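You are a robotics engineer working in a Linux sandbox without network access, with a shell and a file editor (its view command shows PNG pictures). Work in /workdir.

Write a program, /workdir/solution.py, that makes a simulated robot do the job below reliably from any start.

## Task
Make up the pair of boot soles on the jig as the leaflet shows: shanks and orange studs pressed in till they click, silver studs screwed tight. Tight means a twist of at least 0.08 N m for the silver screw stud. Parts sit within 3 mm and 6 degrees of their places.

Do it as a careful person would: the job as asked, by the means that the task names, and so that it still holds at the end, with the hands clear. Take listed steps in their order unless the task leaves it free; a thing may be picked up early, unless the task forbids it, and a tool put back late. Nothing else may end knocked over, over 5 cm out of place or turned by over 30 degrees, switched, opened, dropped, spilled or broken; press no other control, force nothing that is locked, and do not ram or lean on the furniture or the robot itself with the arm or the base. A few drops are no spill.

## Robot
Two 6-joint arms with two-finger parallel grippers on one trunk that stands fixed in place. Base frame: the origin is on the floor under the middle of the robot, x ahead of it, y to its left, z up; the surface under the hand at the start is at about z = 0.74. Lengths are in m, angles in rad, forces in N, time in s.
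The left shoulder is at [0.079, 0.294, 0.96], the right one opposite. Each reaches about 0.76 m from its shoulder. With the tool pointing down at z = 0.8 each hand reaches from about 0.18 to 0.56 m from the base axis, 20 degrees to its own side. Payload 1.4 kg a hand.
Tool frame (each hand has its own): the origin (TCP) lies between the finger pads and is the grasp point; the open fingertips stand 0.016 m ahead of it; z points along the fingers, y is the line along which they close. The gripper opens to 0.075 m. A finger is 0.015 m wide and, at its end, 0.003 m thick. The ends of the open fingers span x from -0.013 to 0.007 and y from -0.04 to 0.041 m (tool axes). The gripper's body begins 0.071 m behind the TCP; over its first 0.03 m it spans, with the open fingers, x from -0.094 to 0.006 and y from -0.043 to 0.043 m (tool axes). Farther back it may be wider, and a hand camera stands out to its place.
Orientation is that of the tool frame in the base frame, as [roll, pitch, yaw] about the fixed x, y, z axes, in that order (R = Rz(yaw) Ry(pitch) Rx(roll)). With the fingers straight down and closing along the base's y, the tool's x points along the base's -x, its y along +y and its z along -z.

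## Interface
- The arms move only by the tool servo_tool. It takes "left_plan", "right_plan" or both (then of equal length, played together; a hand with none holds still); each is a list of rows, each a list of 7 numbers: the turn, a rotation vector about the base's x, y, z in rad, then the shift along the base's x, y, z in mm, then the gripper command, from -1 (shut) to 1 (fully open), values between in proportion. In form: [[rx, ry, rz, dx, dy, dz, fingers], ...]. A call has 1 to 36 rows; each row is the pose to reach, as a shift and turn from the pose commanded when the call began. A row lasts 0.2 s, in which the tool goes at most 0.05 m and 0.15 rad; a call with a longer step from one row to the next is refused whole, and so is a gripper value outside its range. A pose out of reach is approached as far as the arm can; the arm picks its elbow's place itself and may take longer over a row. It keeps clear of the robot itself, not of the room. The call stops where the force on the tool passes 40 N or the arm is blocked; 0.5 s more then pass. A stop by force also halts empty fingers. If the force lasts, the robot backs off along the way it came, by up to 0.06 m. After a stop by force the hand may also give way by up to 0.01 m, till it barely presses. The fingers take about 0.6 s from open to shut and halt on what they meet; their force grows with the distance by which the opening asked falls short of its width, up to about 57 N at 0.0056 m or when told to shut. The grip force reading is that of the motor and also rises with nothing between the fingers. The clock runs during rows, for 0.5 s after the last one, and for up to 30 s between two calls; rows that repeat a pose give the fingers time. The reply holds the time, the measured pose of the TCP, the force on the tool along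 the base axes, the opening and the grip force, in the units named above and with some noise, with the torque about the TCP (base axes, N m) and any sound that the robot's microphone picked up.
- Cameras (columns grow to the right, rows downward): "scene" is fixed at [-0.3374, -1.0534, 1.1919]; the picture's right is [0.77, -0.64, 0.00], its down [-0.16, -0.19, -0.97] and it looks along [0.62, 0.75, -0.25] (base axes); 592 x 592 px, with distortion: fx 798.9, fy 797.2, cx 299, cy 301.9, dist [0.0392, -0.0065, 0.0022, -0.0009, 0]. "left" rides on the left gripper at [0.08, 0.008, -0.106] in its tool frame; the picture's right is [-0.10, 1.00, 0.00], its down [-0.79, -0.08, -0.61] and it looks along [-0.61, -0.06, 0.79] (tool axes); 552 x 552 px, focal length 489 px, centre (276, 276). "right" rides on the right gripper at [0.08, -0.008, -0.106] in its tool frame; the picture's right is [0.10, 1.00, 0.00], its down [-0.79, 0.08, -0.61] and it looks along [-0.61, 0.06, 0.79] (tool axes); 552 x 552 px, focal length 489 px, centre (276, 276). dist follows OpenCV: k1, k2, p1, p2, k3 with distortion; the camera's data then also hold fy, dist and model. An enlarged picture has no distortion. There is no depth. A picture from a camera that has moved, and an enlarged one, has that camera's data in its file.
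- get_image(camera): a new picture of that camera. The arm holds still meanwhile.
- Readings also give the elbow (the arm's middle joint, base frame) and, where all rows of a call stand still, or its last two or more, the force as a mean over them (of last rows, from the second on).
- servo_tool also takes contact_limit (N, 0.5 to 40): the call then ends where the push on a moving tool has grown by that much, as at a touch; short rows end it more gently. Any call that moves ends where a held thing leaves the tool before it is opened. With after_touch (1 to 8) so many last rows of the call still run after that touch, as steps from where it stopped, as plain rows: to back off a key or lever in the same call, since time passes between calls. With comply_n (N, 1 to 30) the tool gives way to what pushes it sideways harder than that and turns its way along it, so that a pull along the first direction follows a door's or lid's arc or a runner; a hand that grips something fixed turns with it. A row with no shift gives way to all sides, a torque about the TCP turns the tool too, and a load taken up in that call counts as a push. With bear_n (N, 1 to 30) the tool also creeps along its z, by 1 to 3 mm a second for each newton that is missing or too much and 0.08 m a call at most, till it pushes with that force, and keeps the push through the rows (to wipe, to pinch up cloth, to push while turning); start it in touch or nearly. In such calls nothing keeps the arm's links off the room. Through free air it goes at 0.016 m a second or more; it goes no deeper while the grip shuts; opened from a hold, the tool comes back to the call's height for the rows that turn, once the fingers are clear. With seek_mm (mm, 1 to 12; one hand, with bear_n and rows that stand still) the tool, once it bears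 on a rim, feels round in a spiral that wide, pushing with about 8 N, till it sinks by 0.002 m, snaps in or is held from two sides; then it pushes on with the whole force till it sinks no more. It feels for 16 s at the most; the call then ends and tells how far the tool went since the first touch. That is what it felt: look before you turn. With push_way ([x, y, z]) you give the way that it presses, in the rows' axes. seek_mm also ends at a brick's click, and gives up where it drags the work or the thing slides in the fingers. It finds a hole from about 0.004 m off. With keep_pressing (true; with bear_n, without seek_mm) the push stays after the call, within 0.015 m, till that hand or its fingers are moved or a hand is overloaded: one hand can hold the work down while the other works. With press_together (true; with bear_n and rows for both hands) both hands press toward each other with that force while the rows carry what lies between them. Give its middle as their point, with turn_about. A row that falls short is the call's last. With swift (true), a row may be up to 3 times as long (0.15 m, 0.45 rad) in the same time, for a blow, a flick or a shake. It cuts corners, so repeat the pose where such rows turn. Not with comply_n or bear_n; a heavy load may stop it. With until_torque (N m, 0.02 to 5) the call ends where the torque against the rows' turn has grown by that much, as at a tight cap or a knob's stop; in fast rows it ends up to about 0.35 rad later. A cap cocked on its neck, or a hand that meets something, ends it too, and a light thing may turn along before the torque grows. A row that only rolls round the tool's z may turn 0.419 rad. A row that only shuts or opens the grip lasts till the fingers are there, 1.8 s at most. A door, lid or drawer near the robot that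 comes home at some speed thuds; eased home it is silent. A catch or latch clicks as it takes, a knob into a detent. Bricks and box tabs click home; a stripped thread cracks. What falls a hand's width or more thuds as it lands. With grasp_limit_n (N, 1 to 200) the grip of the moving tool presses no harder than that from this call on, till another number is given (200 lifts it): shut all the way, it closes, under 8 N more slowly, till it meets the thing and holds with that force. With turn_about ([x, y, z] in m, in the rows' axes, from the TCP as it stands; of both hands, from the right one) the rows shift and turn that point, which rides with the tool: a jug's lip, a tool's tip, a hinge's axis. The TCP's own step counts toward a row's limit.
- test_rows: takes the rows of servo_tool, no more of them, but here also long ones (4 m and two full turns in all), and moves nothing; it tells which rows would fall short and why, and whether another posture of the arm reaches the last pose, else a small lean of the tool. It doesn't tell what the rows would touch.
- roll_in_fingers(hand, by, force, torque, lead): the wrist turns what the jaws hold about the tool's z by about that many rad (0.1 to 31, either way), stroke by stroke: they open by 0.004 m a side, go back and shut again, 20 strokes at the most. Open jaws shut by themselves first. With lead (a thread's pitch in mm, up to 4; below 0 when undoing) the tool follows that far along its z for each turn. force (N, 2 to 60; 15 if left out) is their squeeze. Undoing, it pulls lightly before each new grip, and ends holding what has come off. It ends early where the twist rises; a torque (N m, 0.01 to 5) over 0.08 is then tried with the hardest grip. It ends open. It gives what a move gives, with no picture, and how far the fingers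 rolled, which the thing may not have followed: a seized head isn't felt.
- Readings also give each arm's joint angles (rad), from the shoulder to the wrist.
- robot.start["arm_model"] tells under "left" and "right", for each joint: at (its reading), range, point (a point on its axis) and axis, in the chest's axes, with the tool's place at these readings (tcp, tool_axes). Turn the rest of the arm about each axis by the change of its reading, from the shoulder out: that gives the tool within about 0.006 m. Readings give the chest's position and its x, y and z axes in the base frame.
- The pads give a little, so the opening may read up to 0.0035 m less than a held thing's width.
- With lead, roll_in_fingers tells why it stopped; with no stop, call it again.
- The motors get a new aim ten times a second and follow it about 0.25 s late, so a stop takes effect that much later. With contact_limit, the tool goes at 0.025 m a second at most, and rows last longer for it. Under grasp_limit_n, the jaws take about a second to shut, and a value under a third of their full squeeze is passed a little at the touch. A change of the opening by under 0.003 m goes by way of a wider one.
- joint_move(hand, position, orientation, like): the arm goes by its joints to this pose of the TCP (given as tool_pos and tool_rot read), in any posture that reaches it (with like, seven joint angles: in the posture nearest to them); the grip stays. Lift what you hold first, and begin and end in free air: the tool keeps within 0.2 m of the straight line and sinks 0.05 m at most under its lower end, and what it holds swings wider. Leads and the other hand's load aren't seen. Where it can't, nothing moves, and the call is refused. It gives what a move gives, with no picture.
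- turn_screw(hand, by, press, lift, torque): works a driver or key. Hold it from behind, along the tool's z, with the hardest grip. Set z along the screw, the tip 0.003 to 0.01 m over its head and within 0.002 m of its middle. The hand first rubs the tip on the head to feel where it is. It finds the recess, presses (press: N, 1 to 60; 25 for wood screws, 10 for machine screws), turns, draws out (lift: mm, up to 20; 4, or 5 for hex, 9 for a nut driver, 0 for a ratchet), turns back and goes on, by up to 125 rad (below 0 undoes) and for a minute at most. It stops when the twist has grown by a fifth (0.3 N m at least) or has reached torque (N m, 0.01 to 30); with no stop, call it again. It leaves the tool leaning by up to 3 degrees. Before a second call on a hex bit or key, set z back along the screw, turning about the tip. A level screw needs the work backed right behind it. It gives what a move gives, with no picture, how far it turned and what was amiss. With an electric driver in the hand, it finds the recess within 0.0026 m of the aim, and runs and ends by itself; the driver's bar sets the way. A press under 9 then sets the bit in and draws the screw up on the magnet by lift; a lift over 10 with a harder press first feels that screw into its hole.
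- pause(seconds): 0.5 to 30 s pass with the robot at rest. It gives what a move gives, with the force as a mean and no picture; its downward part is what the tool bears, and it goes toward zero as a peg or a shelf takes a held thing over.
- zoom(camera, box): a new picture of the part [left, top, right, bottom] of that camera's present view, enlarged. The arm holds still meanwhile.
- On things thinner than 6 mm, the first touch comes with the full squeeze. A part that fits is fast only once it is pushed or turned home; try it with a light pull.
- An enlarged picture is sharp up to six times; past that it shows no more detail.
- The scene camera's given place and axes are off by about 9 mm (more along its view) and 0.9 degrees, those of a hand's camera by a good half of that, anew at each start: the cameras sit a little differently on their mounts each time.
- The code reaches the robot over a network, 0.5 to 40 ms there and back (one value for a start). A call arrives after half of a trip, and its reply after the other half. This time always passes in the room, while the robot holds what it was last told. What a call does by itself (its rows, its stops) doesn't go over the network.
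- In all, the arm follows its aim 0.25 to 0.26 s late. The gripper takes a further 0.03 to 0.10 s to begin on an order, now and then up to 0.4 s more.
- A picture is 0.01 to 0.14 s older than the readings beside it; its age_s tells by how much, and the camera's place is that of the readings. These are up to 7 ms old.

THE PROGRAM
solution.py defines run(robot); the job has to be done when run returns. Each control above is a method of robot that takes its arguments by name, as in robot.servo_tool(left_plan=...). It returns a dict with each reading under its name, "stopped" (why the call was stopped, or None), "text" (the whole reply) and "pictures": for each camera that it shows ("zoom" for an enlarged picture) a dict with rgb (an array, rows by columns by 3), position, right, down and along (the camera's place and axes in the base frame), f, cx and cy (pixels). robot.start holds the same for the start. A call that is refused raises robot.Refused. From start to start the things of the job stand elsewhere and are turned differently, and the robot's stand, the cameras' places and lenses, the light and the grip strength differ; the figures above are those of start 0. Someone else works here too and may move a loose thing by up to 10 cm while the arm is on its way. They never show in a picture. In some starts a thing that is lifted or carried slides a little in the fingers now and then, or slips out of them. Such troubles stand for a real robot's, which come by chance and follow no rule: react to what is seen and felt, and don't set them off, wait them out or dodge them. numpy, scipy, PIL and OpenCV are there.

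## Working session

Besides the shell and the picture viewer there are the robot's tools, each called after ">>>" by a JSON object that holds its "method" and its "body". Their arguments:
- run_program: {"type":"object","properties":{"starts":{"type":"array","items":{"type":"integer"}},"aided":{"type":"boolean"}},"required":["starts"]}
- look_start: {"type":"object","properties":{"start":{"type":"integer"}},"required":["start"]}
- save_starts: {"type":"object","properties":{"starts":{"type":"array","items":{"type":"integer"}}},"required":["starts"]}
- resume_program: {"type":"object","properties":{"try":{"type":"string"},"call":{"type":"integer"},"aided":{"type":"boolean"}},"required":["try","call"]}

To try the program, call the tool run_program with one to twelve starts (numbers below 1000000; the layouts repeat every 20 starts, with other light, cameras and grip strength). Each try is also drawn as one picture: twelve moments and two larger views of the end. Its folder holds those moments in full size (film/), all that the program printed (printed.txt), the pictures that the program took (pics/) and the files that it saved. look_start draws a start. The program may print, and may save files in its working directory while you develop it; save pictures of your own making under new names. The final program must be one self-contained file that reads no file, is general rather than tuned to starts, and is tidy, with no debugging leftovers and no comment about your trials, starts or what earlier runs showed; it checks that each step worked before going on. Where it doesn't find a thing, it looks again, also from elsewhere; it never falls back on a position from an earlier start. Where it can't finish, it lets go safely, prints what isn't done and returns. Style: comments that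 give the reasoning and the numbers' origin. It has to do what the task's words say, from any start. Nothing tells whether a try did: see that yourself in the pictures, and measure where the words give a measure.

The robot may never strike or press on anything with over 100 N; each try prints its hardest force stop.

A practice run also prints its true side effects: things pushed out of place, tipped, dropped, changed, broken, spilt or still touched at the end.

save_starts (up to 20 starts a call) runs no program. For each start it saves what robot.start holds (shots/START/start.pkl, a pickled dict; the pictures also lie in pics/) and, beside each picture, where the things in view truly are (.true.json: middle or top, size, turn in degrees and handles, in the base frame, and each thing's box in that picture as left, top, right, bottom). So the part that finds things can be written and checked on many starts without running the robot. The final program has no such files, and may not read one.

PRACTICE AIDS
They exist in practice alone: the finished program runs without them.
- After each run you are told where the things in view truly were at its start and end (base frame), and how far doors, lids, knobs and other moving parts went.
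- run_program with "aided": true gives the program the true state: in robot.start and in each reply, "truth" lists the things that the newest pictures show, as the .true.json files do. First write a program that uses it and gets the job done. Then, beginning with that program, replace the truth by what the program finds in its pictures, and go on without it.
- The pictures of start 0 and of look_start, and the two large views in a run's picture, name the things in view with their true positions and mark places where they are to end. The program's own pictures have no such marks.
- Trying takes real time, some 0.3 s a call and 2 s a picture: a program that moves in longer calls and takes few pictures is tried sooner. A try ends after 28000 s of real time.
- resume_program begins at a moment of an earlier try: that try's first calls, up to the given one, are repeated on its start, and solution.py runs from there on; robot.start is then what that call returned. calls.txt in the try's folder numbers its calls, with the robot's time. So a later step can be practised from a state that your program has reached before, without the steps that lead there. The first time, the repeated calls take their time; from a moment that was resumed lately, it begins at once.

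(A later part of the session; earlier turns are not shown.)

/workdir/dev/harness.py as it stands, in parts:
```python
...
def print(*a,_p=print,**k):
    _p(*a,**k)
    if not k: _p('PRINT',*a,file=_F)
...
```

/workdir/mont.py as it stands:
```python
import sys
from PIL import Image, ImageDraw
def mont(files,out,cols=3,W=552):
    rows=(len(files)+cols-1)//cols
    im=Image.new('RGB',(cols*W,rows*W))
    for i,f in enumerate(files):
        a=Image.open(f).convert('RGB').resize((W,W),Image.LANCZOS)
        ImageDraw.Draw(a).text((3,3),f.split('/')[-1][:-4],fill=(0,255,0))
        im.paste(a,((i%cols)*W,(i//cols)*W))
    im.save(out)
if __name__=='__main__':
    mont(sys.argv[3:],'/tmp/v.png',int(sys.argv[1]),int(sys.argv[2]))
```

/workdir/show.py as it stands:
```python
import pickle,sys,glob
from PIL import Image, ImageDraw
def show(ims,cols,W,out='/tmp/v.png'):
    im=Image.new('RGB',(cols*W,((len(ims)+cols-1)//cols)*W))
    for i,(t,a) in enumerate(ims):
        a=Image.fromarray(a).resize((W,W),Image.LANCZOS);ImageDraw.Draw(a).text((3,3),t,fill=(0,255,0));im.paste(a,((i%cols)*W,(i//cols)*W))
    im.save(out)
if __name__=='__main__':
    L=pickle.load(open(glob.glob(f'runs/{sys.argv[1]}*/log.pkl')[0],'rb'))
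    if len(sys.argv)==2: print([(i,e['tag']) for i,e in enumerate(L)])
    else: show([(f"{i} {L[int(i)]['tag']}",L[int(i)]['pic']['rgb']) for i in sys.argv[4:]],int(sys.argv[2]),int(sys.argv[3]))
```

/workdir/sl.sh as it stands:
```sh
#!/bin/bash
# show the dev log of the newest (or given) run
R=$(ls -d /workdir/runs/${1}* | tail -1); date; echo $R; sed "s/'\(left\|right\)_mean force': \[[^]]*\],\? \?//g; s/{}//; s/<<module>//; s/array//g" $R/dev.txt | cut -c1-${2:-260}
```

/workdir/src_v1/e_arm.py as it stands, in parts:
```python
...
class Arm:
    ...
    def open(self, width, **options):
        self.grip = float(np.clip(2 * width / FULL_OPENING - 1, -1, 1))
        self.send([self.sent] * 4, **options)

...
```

```bash
cd /workdir && python3 - <<'EOF'
import glob,re,os
n=0
for d in sorted(glob.glob('runs/0*')):
    f=d+'/dev.txt'
    if not os.path.exists(f): continue
    step='';seen=0
    for l in open(f):
        if l.startswith('====='): step=l[6:].strip()[:-9]
        if l.startswith('#') and 'held thing left' in l:
            print(d[5:],step,'|',re.sub(r' F \[.*?\] M \[.*?\]','',l.strip())[:150])
        if l.startswith('PRINT') and 'slipped' in l: print(d[5:],step,'|',l.strip()[:100])
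EOF
```

```text
028_start29 2 left left sole | #61 t=119.2  left go<enter<once  (20, array([-9.4, -277.4, 36.5])) -> [560.7 197.9 825.9] w 0.0 40.8 stopped in row 12 (left hand): the held thing lef
029_start54 1 right right sole | #36 t=80.0  right go<enter<once  (23, array([8.8, 418.2, 38.3])) -> [572.6 -236.0 838.1] w 0.0002 38.0 stopped in row 13 (right hand): the held thing 
031_start42 3 right clamp bar | #139 t=263.2  right go<enter<once  (24, array([-46.5, 177.5, 45.6])) -> [535.4 -87.8 830.4] w 0.0 39.6 stopped in row 14 (right hand): the held thing 
031_start47 2 left left sole | #56 t=119.2  left go<enter<once  (20, array([-3.5, -273.3, 37.2])) -> [536.2 81.8 836.0] w 0.0001 44.0 stopped in row 15 (left hand): the held thing l
032_start72 3 right clamp bar | #82 t=154.3  right jaws<take<once  (3, array([0.0, 0.0, 0.0])) -> [665.7 -326.3 774.9] w 0.0259 0.0 stopped in row 2 (right hand): the held thing left
033_start62 3 right clamp bar | #99 t=189.5  right go<enter<once  (36, array([-151.6, 278.0, 42.7])) -> [536.9 -67.6 826.6] w 0.0001 38.7 stopped in row 30 (right hand): the held thi
033_start63 3 right clamp bar | #93 t=173.7  right go<enter<once  (36, array([-158.3, 225.1, 41.7])) -> [613.9 -182.7 817.6] w 0.0 40.2 stopped in row 18 (right hand): the held thing
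033_start66 1 right right sole | #37 t=79.8  right go<enter<once  (23, array([8.5, 391.9, 38.8])) -> [554.2 -105.1 827.4] w 0.0 31.0 stopped in row 16 (right hand): the held thing lef
033_start66 3 right clamp bar | #117 t=220.1  right go<enter<once  (36, array([-151.9, 226.1, 47.3])) -> [540.8 -93.7 824.1] w 0.0 40.4 stopped in row 30 (right hand): the held thing
033_start66 3 right clamp bar | #128 t=239.6  right go<enter<once  (22, array([-34.8, 111.2, 44.3])) -> [531.8 -129.0 824.6] w 0.0002 44.5 stopped in row 11 (right hand): the held th
033_start71 3 right clamp bar | #92 t=176.9  right go<enter<once  (34, array([-159.6, 223.9, 42.3])) -> [542.3 -74.6 831.0] w 0.0 44.4 stopped in row 26 (right hand): the held thing 
034_start78 3 right clamp bar | #90 t=170.6  right go<enter<once  (36, array([-152.6, 305.9, 42.6])) -> [653.3 -285.8 820.1] w 0.0002 39.2 stopped in row 9 (right hand): the held thi
035_start90 3 right clamp bar | #78 t=150.3  right go<enter<once  (36, array([-131.6, 318.7, 40.8])) -> [596.1 -174.3 823.1] w 0.0 42.5 stopped in row 18 (right hand): the held thing
035_start92 3 right clamp bar | #93 t=180.8  right go<enter<once  (22, array([-149.5, 328.1, 38.7])) -> [576.5 -87.7 826.2] w 0.0001 40.7 stopped in row 14 (right hand): the held thi
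036_start46 2 left left sole | #59 t=113.6  left go<enter<once  (19, array([-1.3, -267.5, 38.3])) -> [555.6 176.3 824.7] w 0.0 37.2 stopped in row 12 (left hand): the held thing lef
037_start40 3 right clamp bar | #135 t=254.5  right go<put_back<take  (19, array([12.2, 15.6, 4.8])) -> [535.1 -432.9 818.9] w 0.0 39.9 stopped in row 12 (right hand): the held thing
037_start40 3 right clamp bar | #146 t=273.2  right go<put_back<take  (19, array([16.1, 16.9, 6.5])) -> [532.6 -437.8 822.5] w 0.0001 43.4 stopped in row 11 (right hand): the held th
040_start40 3 right clamp bar | #68 t=333.9  right go<enter<once  (26, array([-33.0, 433.8, 37.3])) -> [573.0 -270.5 826.7] w 0.0002 40.7 stopped in row 13 (right hand): the held thi
040_start40 3 right clamp bar | #93 t=382.6  right go<enter<once  (26, array([-29.5, 410.7, 39.3])) -> [565.1 -307.5 827.7] w 0.0 43.4 stopped in row 11 (right hand): the held thing 
042_start109 3 right clamp bar | #77 t=354.2  right go<enter<once  (36, array([-132.0, 281.3, 34.5])) -> [537.6 -43.7 834.4] w 0.0 41.1 stopped in row 31 (right hand): the held thing 
042_start109 3 right clamp bar | #102 t=402.3  right go<put_back<take  (28, array([-10.3, -316.1, 7.0])) -> [610.2 -265.7 819.8] w 0.0001 41.1 stopped in row 16 (right hand): the held
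046_start126 4 right shank | #117 t=217.2  right go<enter<once  (26, array([-42.2, 251.5, 28.2])) -> [589.2 -194.3 817.9] w 0.0 44.0 stopped in row 13 (right hand): the held thing
046_start129 3 right clamp bar | #86 t=165.6  right jaws<take<once  (3, array([0.0, 0.0, 0.0])) -> [666.4 -311.5 769.6] w 0.0293 0.4 stopped in row 2 (right hand): the held thing left
046_start131 2 left left sole | #66 t=125.8  left go<enter<once  (20, array([-8.2, -288.6, 40.2])) -> [535.4 71.2 846.1] w 0.0 39.9 stopped in row 16 (left hand): the held thing left
046_start133 1 right right sole | #37 t=78.5  right go<enter<once  (23, array([18.3, 398.4, 37.7])) -> [568.7 -194.9 830.7] w 0.0 33.6 stopped in row 14 (right hand): the held thing le
```

```bash
cd /workdir && ./sl.sh 046_start131 200 | awk '/===== 2/{f=1} f' | head -75 | cut -c1-200
```

```text
===== 2 left left sole 19:49:27
   PLAN left sole turn 0 shift 0 [28.0 0.0 0.0]
#60 t=115.7  left go<take<once  (14, ([215.8, -12.1, -135.2])) -> [536.8 355.4 805.3] F [-2.1, 0.8, 0.3] M [-0.02, 0.03, -0.02] w 0.075 0.1   5.0s
#61 pic 25 left ['see_loose', 'take'] 2.4s
   fit see_loose share 0.97 n 472 x [1.2 -0.5 -0.0 0.1 0.0 0.1 -0.0 0.4 0.5 -0.3] doubt [0.1 0.0 0.1 0.1 0.0 0.0] T [493.6 340.1 761.5] [0.1 0.0 1.4]
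#62 t=118.2  left land<take<once  (9, ([9.8, -7.4, -21.4])) -> [545.8 347.5 784.8] F [-1.4, 0.2, 1.5] M [-0.01, 0.03, -0.04] w 0.075 0.0   3.3s
   LAND lead [1.6 -0.3 -1.2] [0.1 -0.3 -0.1] off [-0.8 -0.4 0.6] [-0.0 -0.2 0.2]
#63 pic 26 left ['see_loose', 'take'] 2.7s
   fit see_loose share 0.95 n 506 x [-0.2 0.1 -0.2 -0.0 -0.0 0.1 -0.0 0.3 0.5 -0.4] doubt [0.1 0.0 0.1 0.1 0.0 0.0] T [493.4 340.1 761.2] [0.1 -0.0 1.4]
#64 t=120.6  left land<settle<take  (9, ([0.3, 0.3, -2.1])) -> [546.6 348.1 782.5] F [-1.3, 0.7, 0.7] M [0.01, -0.01, -0.02] w 0.075 0.0   2.7s
   LAND lead [1.5 -0.3 -1.3] [0.1 -0.3 -0.1] off [0.2 0.0 0.1] [-0.1 -0.1 0.0]
#65 t=122.0  left jaws<take<once  (3, ([0.0, 0.0, 0.0])) -> [547.5 348.2 783.3] F [0.2, -0.2, 0.5] M [0.04, 0.07, -0.01] w 0.0505 58.2   2.7s
#66 t=125.8  left go<enter<once  (20, ([-8.2, -288.6, 40.2])) -> [535.4 71.2 846.1] F [0.3, -0.8, -0.5] M [0.0, -0.01, 0.01] w 0.0 39.9 stopped in row 16 (left hand): the held thing left the tool; the
   TEXT ['stopped in row 16 (left hand): the held thing left the tool; the commanded pose is now the measured one']
PRINT Trying again: the left arm was stopped: stopped in row 16 (left hand): the held thing left the tool; the commanded pose is now the measured one.
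#67 t=130.0  left go<search<locate  (16, ([-68.7, 273.8, 53.6])) -> [466.0 347.0 904.9] F [-0.7, -0.4, 1.2] M [0.01, 0.0, 0.03] w 0.0752 0.0   3.7s
#68 pic 27 left ['search', 'locate'] 1.3s
   fit sight share 0.34 n 33 x [-9.7 5.9 6.4 -3.4 -0.9 1.6 0.0 0.1 0.1 0.1] doubt [5.3 6.5 7.3 2.4 2.8 1.8] T [536.5 158.0 767.2] [-3.4 -1.2 11.6]
#69 t=133.0  left go<search<locate  (10, ([-13.7, -42.9, 0.2])) -> [451.5 302.3 905.9] F [0.0, 0.1, 0.5] M [-0.04, 0.02, 0.01] w 0.0752 0.0   3.1s
#70 pic 28 left ['search', 'locate'] 1.8s
   fit sight share 0.26 n 59 x [10.4 -6.4 -5.8 3.7 -1.5 0.4 -0.0 -0.3 0.1 -0.7] doubt [1.7 1.8 2.6 2.3 1.0 0.6] T [501.3 147.2 754.4] [3.7 -1.3 6.4]
#71 t=136.3  left go<search<locate  (11, ([-1.3, 105.4, -0.3])) -> [450.7 408.6 903.6] F [-2.0, 0.1, 0.0] M [-0.03, 0.04, -0.01] w 0.0752 0.1   2.4s
#72 pic 29 left ['search', 'locate'] 1.2s
   fit sight share 0.14 n 21 x [3.5 1.2 -1.0 0.4 0.1 -3.9 0.0 0.0 0.1 -0.1] doubt [9.4 3.2 7.6 3.3 2.5 0.9] T [512.8 187.6 760.6] [0.5 0.0 -25.9]
#73 t=139.9  left go<search<locate  (12, ([101.4, -105.4, 6.1])) -> [552.9 301.7 910.2] F [0.5, 0.5, 0.6] M [0.0, 0.0, -0.03] w 0.0752 0.1   2.7s
#74 pic 30 left ['search', 'locate'] 1.4s
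   fit sight share 0.22 n 77 x [12.2 -7.2 -2.6 6.0 -0.3 -1.1 -0.0 -0.3 -0.1 -0.1] doubt [2.6 2.3 3.4 1.0 0.7 0.5] T [511.1 143.9 758.6] [6.0 -0.0 4.8]
#75 t=143.2  left go<search<locate  (11, ([-1.2, 104.8, -0.7])) -> [550.4 408.1 911.5] F [-0.3, -0.2, -0.4] M [0.0, 0.01, 0.02] w 0.0752 0.1   2.9s
#76 pic 31 left ['search', 'locate'] 1.4s
   fit sight share 0.27 n 29 x [7.4 -0.5 7.1 0.1 0.1 0.2 -0.0 0.1 -0.0 -0.1] doubt [11.9 2.7 6.8 3.0 2.8 2.1] T [669.4 158.1 768.7] [0.2 0.1 -25.8]
#77 t=147.1  left go<search<locate  (14, ([-198.3, -104.8, -5.2])) -> [354.6 302.5 903.0] F [0.1, -0.2, 0.7] M [-0.03, 0.01, -0.02] w 0.0752 0.0   3.5s
#78 pic 32 left ['search', 'locate'] 1.0s
   fit sight share 0.26 n 52 x [-4.0 2.6 4.1 9.4 0.3 1.7 -0.0 -0.2 -0.1 -0.3] doubt [4.7 2.4 4.2 1.4 1.3 1.3] T [488.1 163.0 765.7] [9.4 0.1 -0.3]
#79 t=150.5  left go<search<locate  (11, ([-1.9, 107.1, -0.1])) -> [352.3 409.1 903.1] F [0.1, 0.8, 0.7] M [0.02, -0.01, -0.03] w 0.0752 0.1   1.9s
#80 pic 33 left ['search', 'locate'] 0.9s
   fit sight share 0.12 n 12 x [2.8 -5.2 0.8 0.4 -0.3 2.4 0.0 0.0 0.0 -0.0] doubt [10.3 3.6 8.3 3.5 3.3 1.2] T [500.8 236.1 762.0] [0.2 -0.5 -55.6]
#81 t=154.5  left go<search<locate  (14, ([100.9, -233.7, 1.7])) -> [451.9 175.2 903.3] F [0.8, -0.5, -0.4] M [0.0, 0.01, -0.01] w 0.0752 0.1   2.5s
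#82 pic 34 left ['search', 'locate'] 1.3s
   fit sight share 0.98 n 631 x [-2.9 -3.2 6.1 26.8 -0.6 -1.5 -0.0 0.6 0.3 0.2] doubt [0.2 0.1 0.4 0.2 0.1 0.1] T [491.6 156.7 767.4] [26.8 0.8 4.4]
   PLAN left sole turn 0 shift 0 [28.0 -0.0 -0.0]
#83 t=158.3  left go<take<once  (13, ([86.5, -9.7, -88.4])) -> [536.8 165.2 816.9] F [-0.5, 0.6, 0.5] M [-0.03, 0.04, -0.06] w 0.0752 0.1   1.9s
#84 pic 35 left ['see_loose', 'take'] 1.0s
   fit see_loose share 0.96 n 466 x [-0.1 -0.6 -1.2 0.1 -0.2 0.0 -0.0 0.3 0.2 -0.1] doubt [0.2 0.1 0.1 0.1 0.1 0.0] T [491.5 156.7 765.9] [26.9 0.6 4.3]
#85 pic 36 left ['see_loose', 'take'] 0.7s
   fit see_loose share 0.96 n 467 x [-0.0 0.0 0.0 0.0 0.0 -0.0 -0.0 0.3 0.2 -0.1] doubt [0.2 0.1 0.1 0.1 0.1 0.0] T [491.4 156.7 765.9] [26.9 0.6 4.3]
#86 t=160.9  left land<take<once  (9, ([6.7, -8.3, -25.8])) -> [544.2 157.1 790.9] F [-0.9, 1.9, -0.2] M [0.0, 0.01, 0.0] w 0.0752 0.0   2.3s
   LAND lead [1.6 1.1 -3.8] [-0.0 -0.1 0.2] off [0.6 0.3 -0.1] [0.1 0.2 -0.1]
#87 pic 37 left ['see_loose', 'take'] 1.2s
   fit see_loose share 0.87 n 469 x [-0.2 0.3 0.2 -0.1 0.0 0.1 -0.0 0.2 0.6 -0.4] doubt [0.1 0.0 0.1 0.1 0.0 0.0] T [491.3 156.8 766.1] [26.8 0.6 4.5]
#88 t=163.4  left land<settle<take  (9, ([-0.6, -0.0, -1.2])) -> [543.4 158.4 789.7] F [-0.4, 0.6, -0.1] M [0.03, -0.01, -0.03] w 0.0752 0.2   2.5s
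   LAND lead [1.8 0.3 -3.8] [0.1 -0.1 0.2] off [-0.3 1.3 -0.1] [-0.1 0.0 -0.0]
#89 t=165.9  left land<settle<take  (10, ([-0.0, -0.8, 0.1])) -> [542.8 158.1 788.5] F [-2.1, 0.1, 0.7] M [0.0, 0.0, -0.03] w 0.0752 0.1   3.4s
   LAND lead [2.3 -0.2 -3.0] [0.1 -0.2 0.1] off [-0.8 0.9 -1.2] [-0.1 0.2 0.1]
#90 t=168.5  left land<settle<take  (10, ([0.3, -0.6, 0.7])) -> [544.5 156.9 791.0] F [0.4, 0.9, 1.0] M [0.0, 0.02, 0.01] w 0.0752 0.1   2.6s
   LAND lead [1.6 -0.4 -3.7] [0.1 0.0 0.1] off [1.2 0.2 1.1] [0.0 -0.3 0.1]
#91 t=171.1  left land<settle<take  (10, ([-0.7, 0.1, -0.6])) -> [543.0 156.2 789.3] F [-3.2, 2.1, 1.6] M [0.03, 0.02, -0.01] w 0.0752 0.0   2.2s
   LAND lead [1.6 0.1 -3.3] [0.0 0.1 0.1] off [-0.1 -0.8 -0.6] [0.1 -0.1 -0.1]
#92 t=172.6  left jaws<take<once  (3, ([0.0, 0.0, 0.0])) -> [564.8 143.2 816.3] F [-1.5, -0.8, 3.7] M [-0.07, 0.06, -0.11] w 0.0083 57.8   2.2s
#93 t=174.2  left jaws<take<once  (3, ([0.0, 0.0, 0.0])) -> [565.2 141.2 818.3] F [1.6, 0.0, 0.4] M [-0.02, 0.0, 0.01] w 0.0748 0.2  {'left hand out of reach, approached as far as the arm can': "row 1
   TEXT ["left hand out of reach, approached as far as the arm can: row 1 (row 1: the arm can't take that pose from this posture; short by 0.0 m and 0.105 rad)"]
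PRINT Trying again: the left sole let the fingers close to 8 mm.
#94 t=176.5  left go<search<locate  (9, ([20.3, -14.6, 54.3])) -> [562.4 142.7 835.8] F [-1.2, 0.5, -0.4] M [0.07, -0.01, 0.02] w 0.0748 0.0   2.3s
#95 t=179.9  left go<search<locate  (14, ([-98.3, 203.5, 59.3])) -> [466.8 346.8 905.3] F [1.2, 0.0, 0.9] M [0.02, 0.02, 0.0] w 0.0748 0.0   2.6s
#96 pic 38 left ['search', 'locate'] 1.1s
   fit sight share 0.09 n 21 x [-8.5 6.0 -7.8 -1.5 1.3 4.0 -0.0 -0.1 0.1 -0.1] doubt [8.4 3.7 7.3 2.6 1.5 0.9] T [525.2 120.5 755.0] [-1.3 1.6 -14.0]
#97 t=183.2  left go<search<locate  (10, ([-13.7, -42.9, 0.2])) -> [453.4 303.2 904.8] F [-0.9, 0.7, -0.2] M [-0.06, 0.06, -0.05] w 0.0748 0.0   2.5s
#98 pic 39 left ['search', 'locate'] 1.5s
   fit sight share 0.34 n 21 x [3.2 -2.9 4.3 -1.6 -1.4 2.1 0.0 0.0 0.1 -0.1] doubt [10.8 3.3 7.1 3.0 1.7 3.1] T [653.5 146.7 764.6] [-1.8 -1.2 -11.9]
#99 t=186.5  left go<search<locate  (11, ([-1.3, 105.4, -0.3])) -> [449.8 407.4 903.2] F [0.3, 0.7, 0.3] M [-0.04, 0.01, -0.01] w 0.0748 0.0   1.9s
#100 pic 40 left ['search', 'locate'] 0.9s
   fit sight share 0.12 n 10 x [-12.2 -10.4 -5.3 -0.3 -2.7 1.5 0.0 0.0 0.1 -0.0] doubt [10.1 6.5 7.8 3.7 2.9 3.4] T [627.3 246.1 753.9] [-0.8 -2.6 -16.5]
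#101 t=190.0  left go<search<locate  (12, ([101.4, -105.4, 6.1])) -> [553.5 302.7 912.8] F [-0.2, 0.8, 0.3] M [-0.03, 0.02, 0.01] w 0.0748 0.2   2.4s
#102 pic 41 left ['search', 'locate'] 1.3s
   fit sight share 0.14 n 56 x [-5.1 3.5 -10.5 -2.7 -6.5 1.3 -0.0 -0.1 0.2 -0.3] doubt [5.0 3.4 3.9 1.2 1.0 0.8] T [585.2 108.3 745.3] [-2.6 -6.6 3.3]
#103 t=193.3  left go<search<locate  (11, ([-1.2, 104.8, -0.7])) -> [551.5 407.8 909.6] F [0.2, 0.6, -0.4] M [-0.05, 0.0, -0.01] w 0.0748 0.2   2.5s
```

```bash
cd /workdir && python3 mont.py 3 520 runs/046_start131/o034.jpg runs/046_start131/o037.jpg runs/046_start131/o045.jpg runs/046_start126/o047.jpg runs/046_start126/o053.jpg runs/046_start126/o055.jpg; ./sl.sh 046_start126 200 | awk '/===== 4/{f=1} f' | grep -v 'fit fits_on' | sed -n 38,75p | cut -c1-190; cat dev/drop.py dev/res.py
```

```text
#133 t=246.5  right go<take<once  (13, ([172.8, -82.9, -107.5])) -> [594.7 -270.2 794.9] F [-1.9, 0.2, 0.6] M [0.03, 0.05, 0.01] w 0.0313 0.0   2.0s
#134 pic 52 right ['see_loose', 'take'] 1.0s
   fit see_loose share 0.47 n 57 x [0.7 0.7 1.4 0.0 -0.1 -0.4 0.4 0.0 0.0] doubt [1.0 0.2 0.8 0.3 0.3 0.3] T [615.3 -256.3 753.9] [0.1 -0.1 12.2]
#135 t=248.9  right land<take<once  (9, ([7.0, 11.5, -22.1])) -> [601.8 -259.1 773.7] F [-2.8, -0.8, 0.8] M [0.03, 0.0, 0.0] w 0.0313 0.0   1.2s
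   LAND lead [0.5 3.8 -3.6] [-0.1 -0.2 -0.1] off [0.1 -0.4 1.0] [0.3 -0.2 0.2]
#136 pic 53 right ['see_loose', 'take'] 1.2s
   fit see_loose share 0.46 n 58 x [-1.1 -0.4 0.9 0.0 -0.2 -0.1 0.7 0.0 0.0] doubt [0.9 0.2 0.7 0.3 0.3 0.2] T [614.3 -256.9 754.7] [0.1 -0.3 12.1]
#137 t=250.2  right press<take<once  (3, ([-7.0, -0.2, -9.4])) -> [598.4 -259.7 767.7] F [-1.2, -0.3, 0.9] M [0.0, 0.0, 0.02] w 0.0313 0.0   1.0s
   PRESS (2,)  moved [-3.4 -0.4 -6.1] [-0.0 0.7 -0.0]
#138 pic 54 right ['see_loose', 'take'] 0.9s
   fit see_loose share 0.42 n 50 x [2.1 0.3 0.0 0.0 -0.0 0.2 -0.0 0.0 0.0] doubt [0.4 0.2 0.2 0.3 0.3 0.2] T [616.3 -256.2 752.5] [0.1 -0.3 12.3]
#139 t=252.8  right land<settle<take  (10, ([8.0, 0.2, 5.9])) -> [603.4 -258.5 770.4] F [-2.8, 0.0, 1.1] M [0.02, 0.01, 0.04] w 0.0313 0.1   1.7s
   LAND lead [0.1 3.6 -3.9] [-0.2 -0.2 -0.2] off [0.7 0.4 0.6] [0.1 0.0 0.1]
#140 t=254.3  right jaws<take<once  (3, ([0.0, 0.0, 0.0])) -> [604.5 -258.7 769.5] F [0.3, 0.7, 0.1] M [0.01, 0.0, 0.03] w 0.0078 58.1   1.2s
#141 t=255.6  right jaws<take<once  (3, ([0.0, 0.0, 0.0])) -> [603.3 -258.1 768.4] F [-1.7, 0.6, -0.3] M [0.04, 0.0, -0.02] w 0.0309 0.0   0.8s
PRINT Trying again: the shank let the fingers close to 8 mm.
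#142 t=257.0  right go<search<locate  (4, ([0.4, -3.1, 24.1])) -> [603.2 -260.7 785.8] F [9.6, 2.3, -1.9] M [-0.02, 0.07, -0.01] w 0.0309 0.1   0.9s
#143 t=260.4  right go<search<locate  (14, ([-154.3, -54.0, 109.0])) -> [449.8 -315.3 903.5] F [-1.6, -0.7, -0.3] M [0.03, 0.02, 0.03] w 0.0747 0.0   1.9s
#144 pic 55 right ['search', 'locate'] 0.9s
#145 t=263.3  right go<search<locate  (9, ([-28.7, 10.8, -0.1])) -> [422.1 -305.7 903.4] F [-0.2, -0.4, 1.5] M [-0.01, 0.01, -0.04] w 0.0747 0.0   1.7s
#146 pic 56 right ['search', 'locate'] 1.2s
   PLAN shank turn 0 shift 0 [25.0 -0.0 -0.0]
#147 t=266.9  right go<take<once  (13, ([176.0, 31.4, -107.4])) -> [596.2 -273.8 795.8] F [-3.1, -0.5, 0.4] M [-0.03, 0.02, 0.0] w 0.0314 0.0   1.9s
#148 pic 57 right ['see_loose', 'take'] 0.9s
   fit see_loose share 0.48 n 58 x [-0.1 2.0 1.4 0.0 -0.2 0.1 0.6 0.0 0.0] doubt [0.9 0.2 0.8 0.3 0.3 0.3] T [615.7 -258.6 753.9] [0.0 -0.2 12.2]
#149 t=269.3  right land<take<once  (9, ([5.8, 12.8, -23.1])) -> [602.4 -260.5 773.2] F [-0.7, 0.2, -0.3] M [0.03, 0.01, 0.04] w 0.0314 0.2   1.4s
   LAND lead [0.2 3.6 -4.4] [-0.4 0.2 -0.1] off [0.4 0.5 0.5] [0.2 -0.3 0.1]
#150 pic 58 right ['see_loose', 'take'] 0.8s
   fit see_loose share 0.46 n 58 x [-1.0 -0.5 1.0 0.0 -0.2 -0.2 0.7 0.0 0.0] doubt [0.9 0.2 0.7 0.3 0.3 0.2] T [614.7 -259.3 754.8] [0.1 -0.4 12.0]
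#151 t=270.5  right press<take<once  (3, ([-7.0, -0.2, -9.4])) -> [599.6 -260.3 767.7] F [-0.6, -1.0, 1.5] M [0.01, 0.0, 0.0] w 0.0313 0.2   1.1s
   PRESS (2,)  moved [-2.7 0.4 -5.7] [-0.0 1.1 0.1]
#152 pic 59 right ['see_loose', 'take'] 0.8s
   fit see_loose share 0.42 n 51 x [2.0 1.0 0.0 0.0 -0.0 0.3 -0.1 0.0 0.0] doubt [0.4 0.2 0.2 0.3 0.3 0.2] T [616.5 -257.9 752.5] [0.1 -0.4 12.3]
#153 t=273.1  right land<settle<take  (10, ([7.8, -0.5, 6.2])) -> [603.6 -261.0 769.8] F [-1.6, -0.1, -0.4] M [0.03, 0.04, -0.02] w 0.0311 0.1   1.6s
   LAND lead [-0.1 3.5 -4.3] [-0.3 0.1 -0.1] off [0.6 0.3 -0.0] [-0.1 0.1 0.0]
#154 t=274.5  right jaws<take<once  (3, ([0.0, 0.0, 0.0])) -> [603.8 -261.1 770.0] F [-2.6, 0.5, 1.4] M [0.04, 0.02, 0.02] w 0.0078 58.0   1.3s
#155 t=275.8  right jaws<take<once  (3, ([0.0, 0.0, 0.0])) -> [603.8 -261.2 770.0] F [-2.0, -0.4, 0.2] M [0.0, 0.01, -0.02] w 0.0309 0.1   0.8s
PRINT Trying again: the shank let the fingers close to 8 mm.
# lets go of one part in mid-carry, to exercise the recovery
_enter0=Worker.enter;_drop={}
def _enter(self,seat):
    if not _drop:
        rng=np.random.default_rng(int(abs(ROB.start['left_tool_pos'][0]*1e4+ROB.start['right_tool_pos'][1]*1e5))+SALT)
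        _drop.update(step=int(rng.choice(DROPS)),f=rng.uniform(0.6,0.85),roll=rng.choice([-0.9,0.9]));LOG('DROPPLAN',_drop)
    if len(self.fitted)+1==_drop['step'] and 'done' not in _drop:
        _drop['done']=1;arm=self.arm;cnt=[0]
        def send(poses,**k):
            del arm.send
            n=int(len(poses)*_drop['f'])
            arm.send(poses[:n]);g=arm.grip
            if _drop['roll'] and self.part is BAR:
                c=self.carried();arm.send(arm.line(arm.sent,arm.reachable(about(c[:3,3],c[:3,0]*_drop['roll'])@arm.sent),0.02))
            arm.set_jaws(self.part.width+14*MM);arm.send([arm.sent]*3);arm.grip=g;arm.send([arm.sent]*3)
            print('TEST: let go at',arm.T[:3,3]*1e3)
            return 'the held thing left the tool'
        arm.send=send
    return _enter0(self,seat)
Worker.enter=_enter
_play0=Arm.play
def _play(self,poses):
    sh=_sys._getframe(1).f_code.co_name=='draw_aside'
    if sh: v=self.look();cv2.imwrite('o%03d.jpg'%ROB.pics,v.rgb[...,::-1])
    _play0(self,poses)
    if sh: v=self.look();cv2.imwrite('o%03d.jpg'%ROB.pics,v.rgb[...,::-1])
Arm.play=_play
def run(robot):
    global ROB
    ROB=Rob(robot);import glob
    run_=RUN;n=sorted(int(f.split('ck_')[1][:-4]) for f in glob.glob(f'/workdir/runs/{run_}/ck_*'))[2]
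    W=restore(run_,n);_W.update(W)
    for w in W.values(): w.arm.note(ROB.start);w.arm.sent=w.arm.rest=w.arm.read;w.arm.set_jaws(w.arm.opening);w.loose=[]
    w=W['right']
    BAR.shifts=(0,)
    persist(lambda: w.take(BAR,25*DEG),6)
    w.park()
```

View /tmp/v.png

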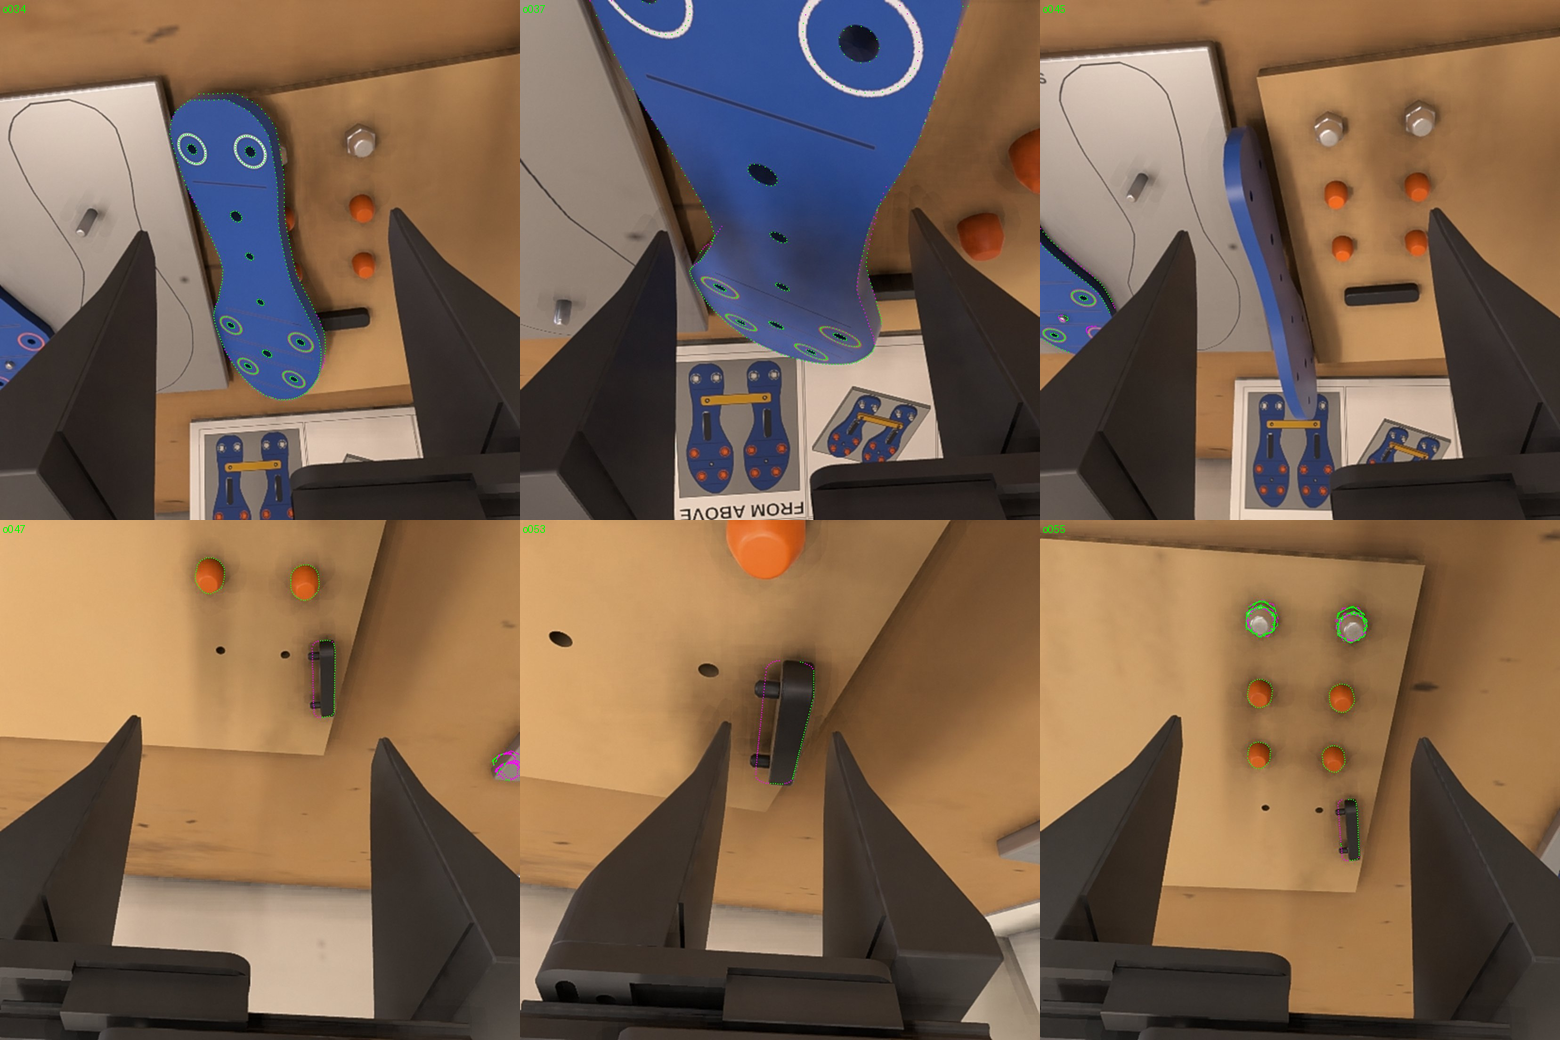

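```bash
cd /workdir && cp -r src src_v13 && cat dev/lib.py dev/ck.py dev/real.py && cat dev/harness.py
```

```text
import glob,pickle,sys,json
sys.path.append('/workdir')
for _f in sorted(glob.glob('/workdir/src/[a-y]_*.py')): exec(compile(open(_f).read(),_f,'exec'))
from show import show
np.set_printoptions(precision=3,suppress=True,linewidth=200)
def log(n): return pickle.load(open(glob.glob(f'/workdir/runs/{n}*/log.pkl')[0],'rb'))
def shot(s): return pickle.load(open(f'/workdir/shots/{s}/start.pkl','rb'))
def camT(p):
    u,_,vt=np.linalg.svd(np.array([p['right'],p['down'],p['along']]).T);return pose(p['position'],u@vt)
def rd(r,h): return pose(r[h+'_tool_pos'],Rotation.from_euler('xyz',r[h+'_tool_rot']).as_matrix())
def overlay(fit,A=None):
    v=fit.view
    if A is None: A=v.rgb.copy();A[v.hidden>0]=A[v.hidden>0]*0.7+np.array([0,40,0])
    for m,P,uv,n,_ in fit.laid():
        off,ok=m.trace(v,uv,n,2)
        for u,o,k in zip(uv,off,ok): cv2.circle(A,(int(u[0]),int(u[1])),0,(0,255,0) if k and abs(o)<1.2 else (255,0,255),2)
    return A
def lv(run,n):
    d=pickle.load(open(glob.glob(f'/workdir/runs/{run}*/v%03d.pkl'%n)[0],'rb'));v=View(d['pic'],d['camera']);hide_gripper(v,d['T'],d['opening']);v.d=d;return v
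def mmdeg(g): return np.r_[g[:3]*1e3,g[3:6]/DEG,g[6:]]
def tile(ims,cols,W=None,out='/tmp/v.png'):
    ims=[cv2.resize(a,(W,W),interpolation=cv2.INTER_CUBIC) if W else a for a in ims];ims+=[ims[0]*0]*(-len(ims)%cols)
    cv2.imwrite(out,np.vstack([np.hstack(ims[i:i+cols]) for i in range(0,len(ims),cols)])[...,::-1])
def closeup(fit,half=50,k=5,P=None):
    v=fit.view;c=v.project(fit.T,np.zeros((1,3)) if P is None else P)[0];x,y=int(c[0])-half,int(c[1])-half
    A=cv2.warpAffine(v.rgb,np.array([[k,0,-x*k+(k-1)/2],[0,k,-y*k+(k-1)/2]],float),(2*half*k,)*2,flags=cv2.INTER_CUBIC)
    for m,P,uv,n,_ in fit.laid():
        off,ok=m.trace(v,uv,n,2)
        for u,o,kk in zip(uv,off,ok): cv2.circle(A,(int((u[0]-x)*k),int((u[1]-y)*k)),1,(0,255,0) if kk and abs(o)<1.2 else (255,0,255),-1)
    return A
import pickle as _pk
_PARTS={p.name:p for p in [BAR,SHANK,ORANGE,SILVER,*SOLES.values()]}
def restore(run,n=None):
    class U(_pk.Unpickler):
        def persistent_load(s,i): return None if i=='rob' else _PARTS[i]
    out={};fs=sorted(glob.glob(f'/workdir/runs/{run}*/ck_{n or "*"}.pkl'),key=lambda f:int(f.split('ck_')[1][:-4]))
    for k,(w,a,j) in U(open(fs[0],'rb')).load().items():
        W=Worker.__new__(Worker);W.__dict__.update(w)
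        W.arm=Arm.__new__(Arm);W.arm.__dict__.update(a);W.arm.joints=Joints.__new__(Joints);W.arm.joints.__dict__.update(j);out[k]=W
    return out
_W={};_init0=Worker.__init__
def _init(self,robot,side,fitted): _init0(self,robot,side,fitted);_W[side]=self
Worker.__init__=_init
class _Stop(Exception): pass
def _wrap(name):
    f=getattr(Worker,name)
    def _g(self,part,seat):
        k=len(self.fitted)+1
        checkpoint('before %d'%k,_W)
        if k>LAST: raise _Stop
        LOG('=====',k,self.side,part.name,_tm.strftime('%H:%M:%S'));return f(self,part,seat)
    setattr(Worker,name,_g)
for _n in('lay','press_in','screw_in'): _wrap(_n)
_survey0=Worker.survey
def _survey(w):
    _survey0(w);LOG('errors',w.arm.errors/DEG,'mount',w.arm.mount[:3,3]*1e3,'jig',w.jig[:3,3]*1e3,rotvec(w.jig[:3,:3])/DEG)
Worker.survey=_survey
_run0=run
def run(robot):
    global ROB
    ROB=Rob(robot)
    try: _run0(ROB)
    except _Stop: pass

# ======================= development harness =======================
import pickle as _pk, os as _os, time as _tm, sys as _sys, traceback as _tb
np.set_printoptions(precision=1,suppress=True,linewidth=220,formatter={'float':lambda x:'%.1f'%x})
_F=open('dev.txt','w',buffering=1)
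def LOG(*a): print(*a,file=_F)
def mmdeg(g): return np.r_[g[:3]*1e3,g[3:6]/DEG,g[6:]]
class Rob:
    def __init__(s,r,n=0): s.r=r;s.n=n;s.pics=0;s.start=r.start;s.Refused=r.Refused;s.truth=r.start.get('truth')
    def __getattr__(s,k):
        f=getattr(s.r,k)
        def g(**kw):
            s.n+=1;t0=_tm.time();out=f(**kw)
            if 'truth' in out: s.truth=out['truth']
            if 'pictures' in out and out['pictures']: s.pics+=1
            fr=_sys._getframe(1);st=[]
            while fr and len(st)<4:
                if fr.f_code.co_name[0] not in '_<' and fr.f_code.co_name not in('play','see'): st.append(fr.f_code.co_name)
                fr=fr.f_back
            h='left' if 'left_plan' in kw or kw.get('hand')=='left' or kw.get('camera')=='left' else 'right'
            opt={a:b for a,b in kw.items() if not a.endswith('_plan')}
            if k in('get_image','zoom'): LOG(f'#{s.n} pic {s.pics} {h}',st[1:3],'%.1fs'%(_tm.time()-t0));return out
            known=('mean force','stops so far','_tool_','_ft_','_grip','_joint a','_elbow','chest','truth','text','pictures','time_s','stopped','joints allow')
            extra={a:b for a,b in out.items() if not any(x in a for x in known)}
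            rows=kw.get(h+'_plan')
            LOG(f'#{s.n} t={out.get("time_s")} {k if k!="servo_tool" else ""} {h}',"<".join(st[1:]),opt or '',(len(rows),np.array(rows[-1][3:6])) if rows else '','->',np.array(out[h+'_tool_pos'])*1e3,'F',out[h+'_ft_force'],'M',out[h+'_ft_torque'],'w',out[h+'_grip_width'],out[h+'_gripper_force'],out['stopped'] or '',extra or '','%.1fs'%(_tm.time()-t0))
            odd=[l for l in out['text'].split('\n') if not any(l.startswith(p) for p in('left_','right_','time_s','chest','left joints','right joints','truth'))]
            if odd: LOG('   TEXT',odd)
            return out
        return g
ROB=None
_fit0=Fit.__init__;_ov={}
def _fit(self,view,marks,guess,*a,**k):
    _fit0(self,view,marks,guess,*a,**k)
    who=_sys._getframe(1).f_code.co_name
    if who=='find_mount': LOG('   mount',round(self.share,2),mmdeg(self.x));return
    LOG('   fit',who,'share %.2f n %d'%(self.share,self.count),'x',mmdeg(self.x),'doubt',mmdeg(self.doubt[:6]),'T',self.T[:3,3]*1e3,rotvec(self.T[:3,:3])/DEG)
    if _ov.get('n')!=ROB.pics: _ov.update(n=ROB.pics,A=cv2.resize(view.rgb,None,fx=2,fy=2,interpolation=cv2.INTER_CUBIC))
    A=_ov['A']
    for m,P,uv,n,_ in self.laid():
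        off,ok=m.trace(view,uv,n,2)
        for u,o,kk in zip(uv,off,ok): cv2.circle(A,(int(u[0]*2),int(u[1]*2)),0,(0,255,0) if kk and abs(o)<1.2 else (255,0,255),2)
    cv2.imwrite('o%03d.jpg'%ROB.pics,A[...,::-1],[1,85])
Fit.__init__=_fit
_look0=Arm.look
def _look(self,*a,**k):
    v=_look0(self,*a,**k)
    _pk.dump(dict(pic=v.picture,camera=v.camera,T=self.T,q=self.q,opening=self.opening,side=self.side,truth=ROB.truth),open('v%03d.pkl'%ROB.pics,'wb'))
    return v
Arm.look=_look
_PARTS={p.name:p for p in [BAR,SHANK,ORANGE,SILVER,*SOLES.values()]}
def checkpoint(name,W):
    class P(_pk.Pickler):
        def persistent_id(s,o): return 'rob' if o is ROB else o.name if isinstance(o,Part) else None
    st={k:({a:b for a,b in vars(w).items() if a not in('arm',)},{a:b for a,b in vars(w.arm).items() if a not in('joints','reply')},vars(w.arm.joints)) for k,w in W.items()}
    P(open(f'ck_{ROB.n}.pkl','wb')).dump(st);LOG('CHECKPOINT',name,ROB.n)
def restore(run,n):
    import glob
    class U(_pk.Unpickler):
        def persistent_load(s,i): return ROB if i=='rob' else _PARTS[i]
    out={}
    for k,(w,a,j) in U(open(glob.glob(f'/workdir/runs/{run}*/ck_{n}.pkl')[0],'rb')).load().items():
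        W=Worker.__new__(Worker);W.__dict__.update(w)
        W.arm=Arm.__new__(Arm);W.arm.__dict__.update(a);W.arm.joints=Joints.__new__(Joints);W.arm.joints.__dict__.update(j);out[k]=W
    return out
_miss0=Worker.misses
def _miss(self,seat):
    m=_miss0(self,seat);R=rot(UP*self.arm.bearing(seat));LOG('   MISS',self.part.name,(m@R*1e3).round(1).tolist(),'lean',rotvec(self.carried()[:3,:3]@seat[:3,:3].T)/DEG,'held',self.held[:3,3]*1e3,'tilt %.1f'%(180-lean_of(self.arm.T)/DEG));return m
Worker.misses=_miss
_creep0=Arm.creep
_land0=Arm.land
def _land(self,T):
    m=_land0(self,T);R=rot(UP*self.bearing(self.T));e=gap(T,self.T)
    LOG('   LAND lead',self.lead[:3]@R*1e3,self.lead[3:]/DEG,'off',e[:3]@R*1e3,e[3:]/DEG);return m
_press0=Arm.press
def _press(self,*a,**k):
    T=self.T;out=_press0(self,*a,**k);R=rot(UP*self.bearing(T));e=gap(T,self.T)
    LOG('   PRESS',a[1:],k,'moved',e[:3]@R*1e3,e[3:]/DEG);return out
Arm.press=_press
Arm.land=_land
def print(*a,_p=print,**k):
    _p(*a,**k)
    if not k: _p('PRINT',*a,file=_F)
def _creep(self,*stops,**k):
    w=gap(self.T,stops[-1]);R=rot(UP*self.bearing(self.T));_creep0(self,*stops,**k);e=gap(stops[-1],self.T)
    LOG('   CREEP',_sys._getframe(1).f_code.co_name,'way',w[:3]@R*1e3,w[3:]/DEG,'off',e[:3]@R*1e3,e[3:]/DEG)
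Arm.creep=_creep
_send0=Arm.send;_MV=open('moves.pkl','wb')
def _send(self,poses,**k):
    q0=self.q;c0=self.joints.solve(self.sent,self.q,False)
    out=_send0(self,poses,**k)
    prev=[T for T in poses if not np.allclose(T,poses[-1])]
    c=self.joints.solve(self.sent,self.q,False)
    _pk.dump(dict(n=ROB.n,side=self.side,q0=q0,c0=c0,q=self.q,c=c,cprev=self.joints.solve(prev[-1],self.q,False) if prev else c0,who=[_sys._getframe(i).f_code.co_name for i in(1,2)],rows=len(poses),opening=self.opening,out=out),_MV);_MV.flush()
    return out
Arm.send=_send
def zoomat(side,box): return ROB.zoom(camera=side,box=[int(b) for b in box])
```

```bash
cd /workdir && grep -n "no longer" -B12 runs/046_start132/dev.txt | grep -v "fits_on" | cut -c1-200 | head -60; python3 - <<'EOF'
import pickle,glob
f=sorted(glob.glob('/workdir/shots/*/start.pkl'))[0]
s=pickle.load(open(f,'rb'));print(s['arm_model']['right']['range'])
EOF
```

```text
470-   TEXT ['heard: snap']
471-   PRESS (5,) {} moved [0.2 0.2 -2.6] [-0.0 0.1 -0.1]
472-#183 t=329.1  left press<push<push_held  (4, array([13.7, -6.2, 23.8])) -> [657.8 28.7 800.2] F [3.5, -0.4, 1.8] M [0.03, 0.0, 0.0] w 0.0133 55.6   5.0s
473-   PRESS (2,) {} moved [1.5 -0.5 1.7] [0.1 -0.2 -0.0]
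474-#184 t=330.5  left jaws<let_go<press_in  (3, array([0.0, 0.0, 0.0])) -> [655.6 29.7 798.5] F [2.6, 0.6, 2.5] M [-0.04, 0.0, -0.04] w 0.0273 0.1   4.0s
475-CHECKPOINT before 7 184
476-===== 7 left orange stud 19:54:54
477-   PLAN orange stud turn 336 shift 0 [33.0 0.0 0.0]
478-#185 t=332.1  left go<take<once  (5, array([8.7, -1.9, 32.6])) -> [658.6 28.7 826.4] F [-3.3, 1.3, -0.3] M [0.02, -0.01, -0.01] w 0.0276 0.1   3.0s
479-#186 t=335.7  left go<take<once  (15, array([-152.0, 166.1, -10.7])) -> [517.3 194.9 823.8] F [3.2, -0.1, 1.6] M [0.02, 0.1, -0.02] w 0.0327 0.0   3.2s
480-#187 pic 68 left ['see_loose', 'take'] 2.0s
481-   fit see_loose share 0.00 n 0 x [0.0 0.0 0.0 0.0 0.0 0.0 0.0 0.0] doubt [2.0 2.0 1.2 0.3 0.3 2.0] T [490.1 186.3 752.5] [0.0 0.0 -24.2]
482:PRINT Trying again: the orange stud is no longer where it was seen.
--
615-   TEXT ['heard: snap']
616-   PRESS (5,) {} moved [-1.0 -0.6 -1.4] [-0.1 0.2 -0.0]
617-#244 t=426.4  left press<push<push_held  (4, array([11.5, -5.7, 19.6])) -> [613.0 21.1 795.3] F [4.5, -1.4, 0.9] M [-0.07, 0.03, -0.02] w 0.0137 56.2   4.4s
618-   PRESS (2,) {} moved [0.0 0.0 1.1] [0.1 -0.2 0.1]
619-#245 t=427.8  left jaws<let_go<press_in  (3, array([0.0, 0.0, 0.0])) -> [610.8 22.2 794.9] F [-4.1, 1.1, 0.4] M [-0.07, -0.07, -0.02] w 0.0266 0.5   4.7s
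620-CHECKPOINT before 9 245
621-===== 9 left orange stud 19:58:03
622-   PLAN orange stud turn 348 shift 0 [25.0 -0.0 -0.0]
623-#246 t=429.4  left go<take<once  (5, array([4.1, -1.6, 28.8])) -> [610.1 24.0 811.6] F [6.2, -2.5, 0.7] M [0.02, -0.02, -0.05] w 0.0266 0.1   2.2s
624-#247 t=432.6  left go<take<once  (13, array([-59.0, 171.9, -8.9])) -> [562.9 193.2 819.2] F [1.8, 0.9, 2.9] M [-0.01, 0.07, -0.04] w 0.0324 0.0   4.7s
625-#248 pic 89 left ['see_loose', 'take'] 1.7s
626-   fit see_loose share 0.03 n 2 x [-0.3 0.3 -0.1 -0.0 -0.0 0.0 0.0 0.0] doubt [1.2 0.4 1.1 0.3 0.3 2.0] T [536.9 186.6 752.4] [-0.0 -0.0 -11.9]
627:PRINT Trying again: the orange stud is no longer where it was seen.
[[-2.58309, 3.01942], [-1.53589, 2.05949], [0.0, 0.0], [0.03491, 3.05433], [-1.53589, 1.53589], [0.03491, 3.10669], [-2.05949, 2.05949]]
```

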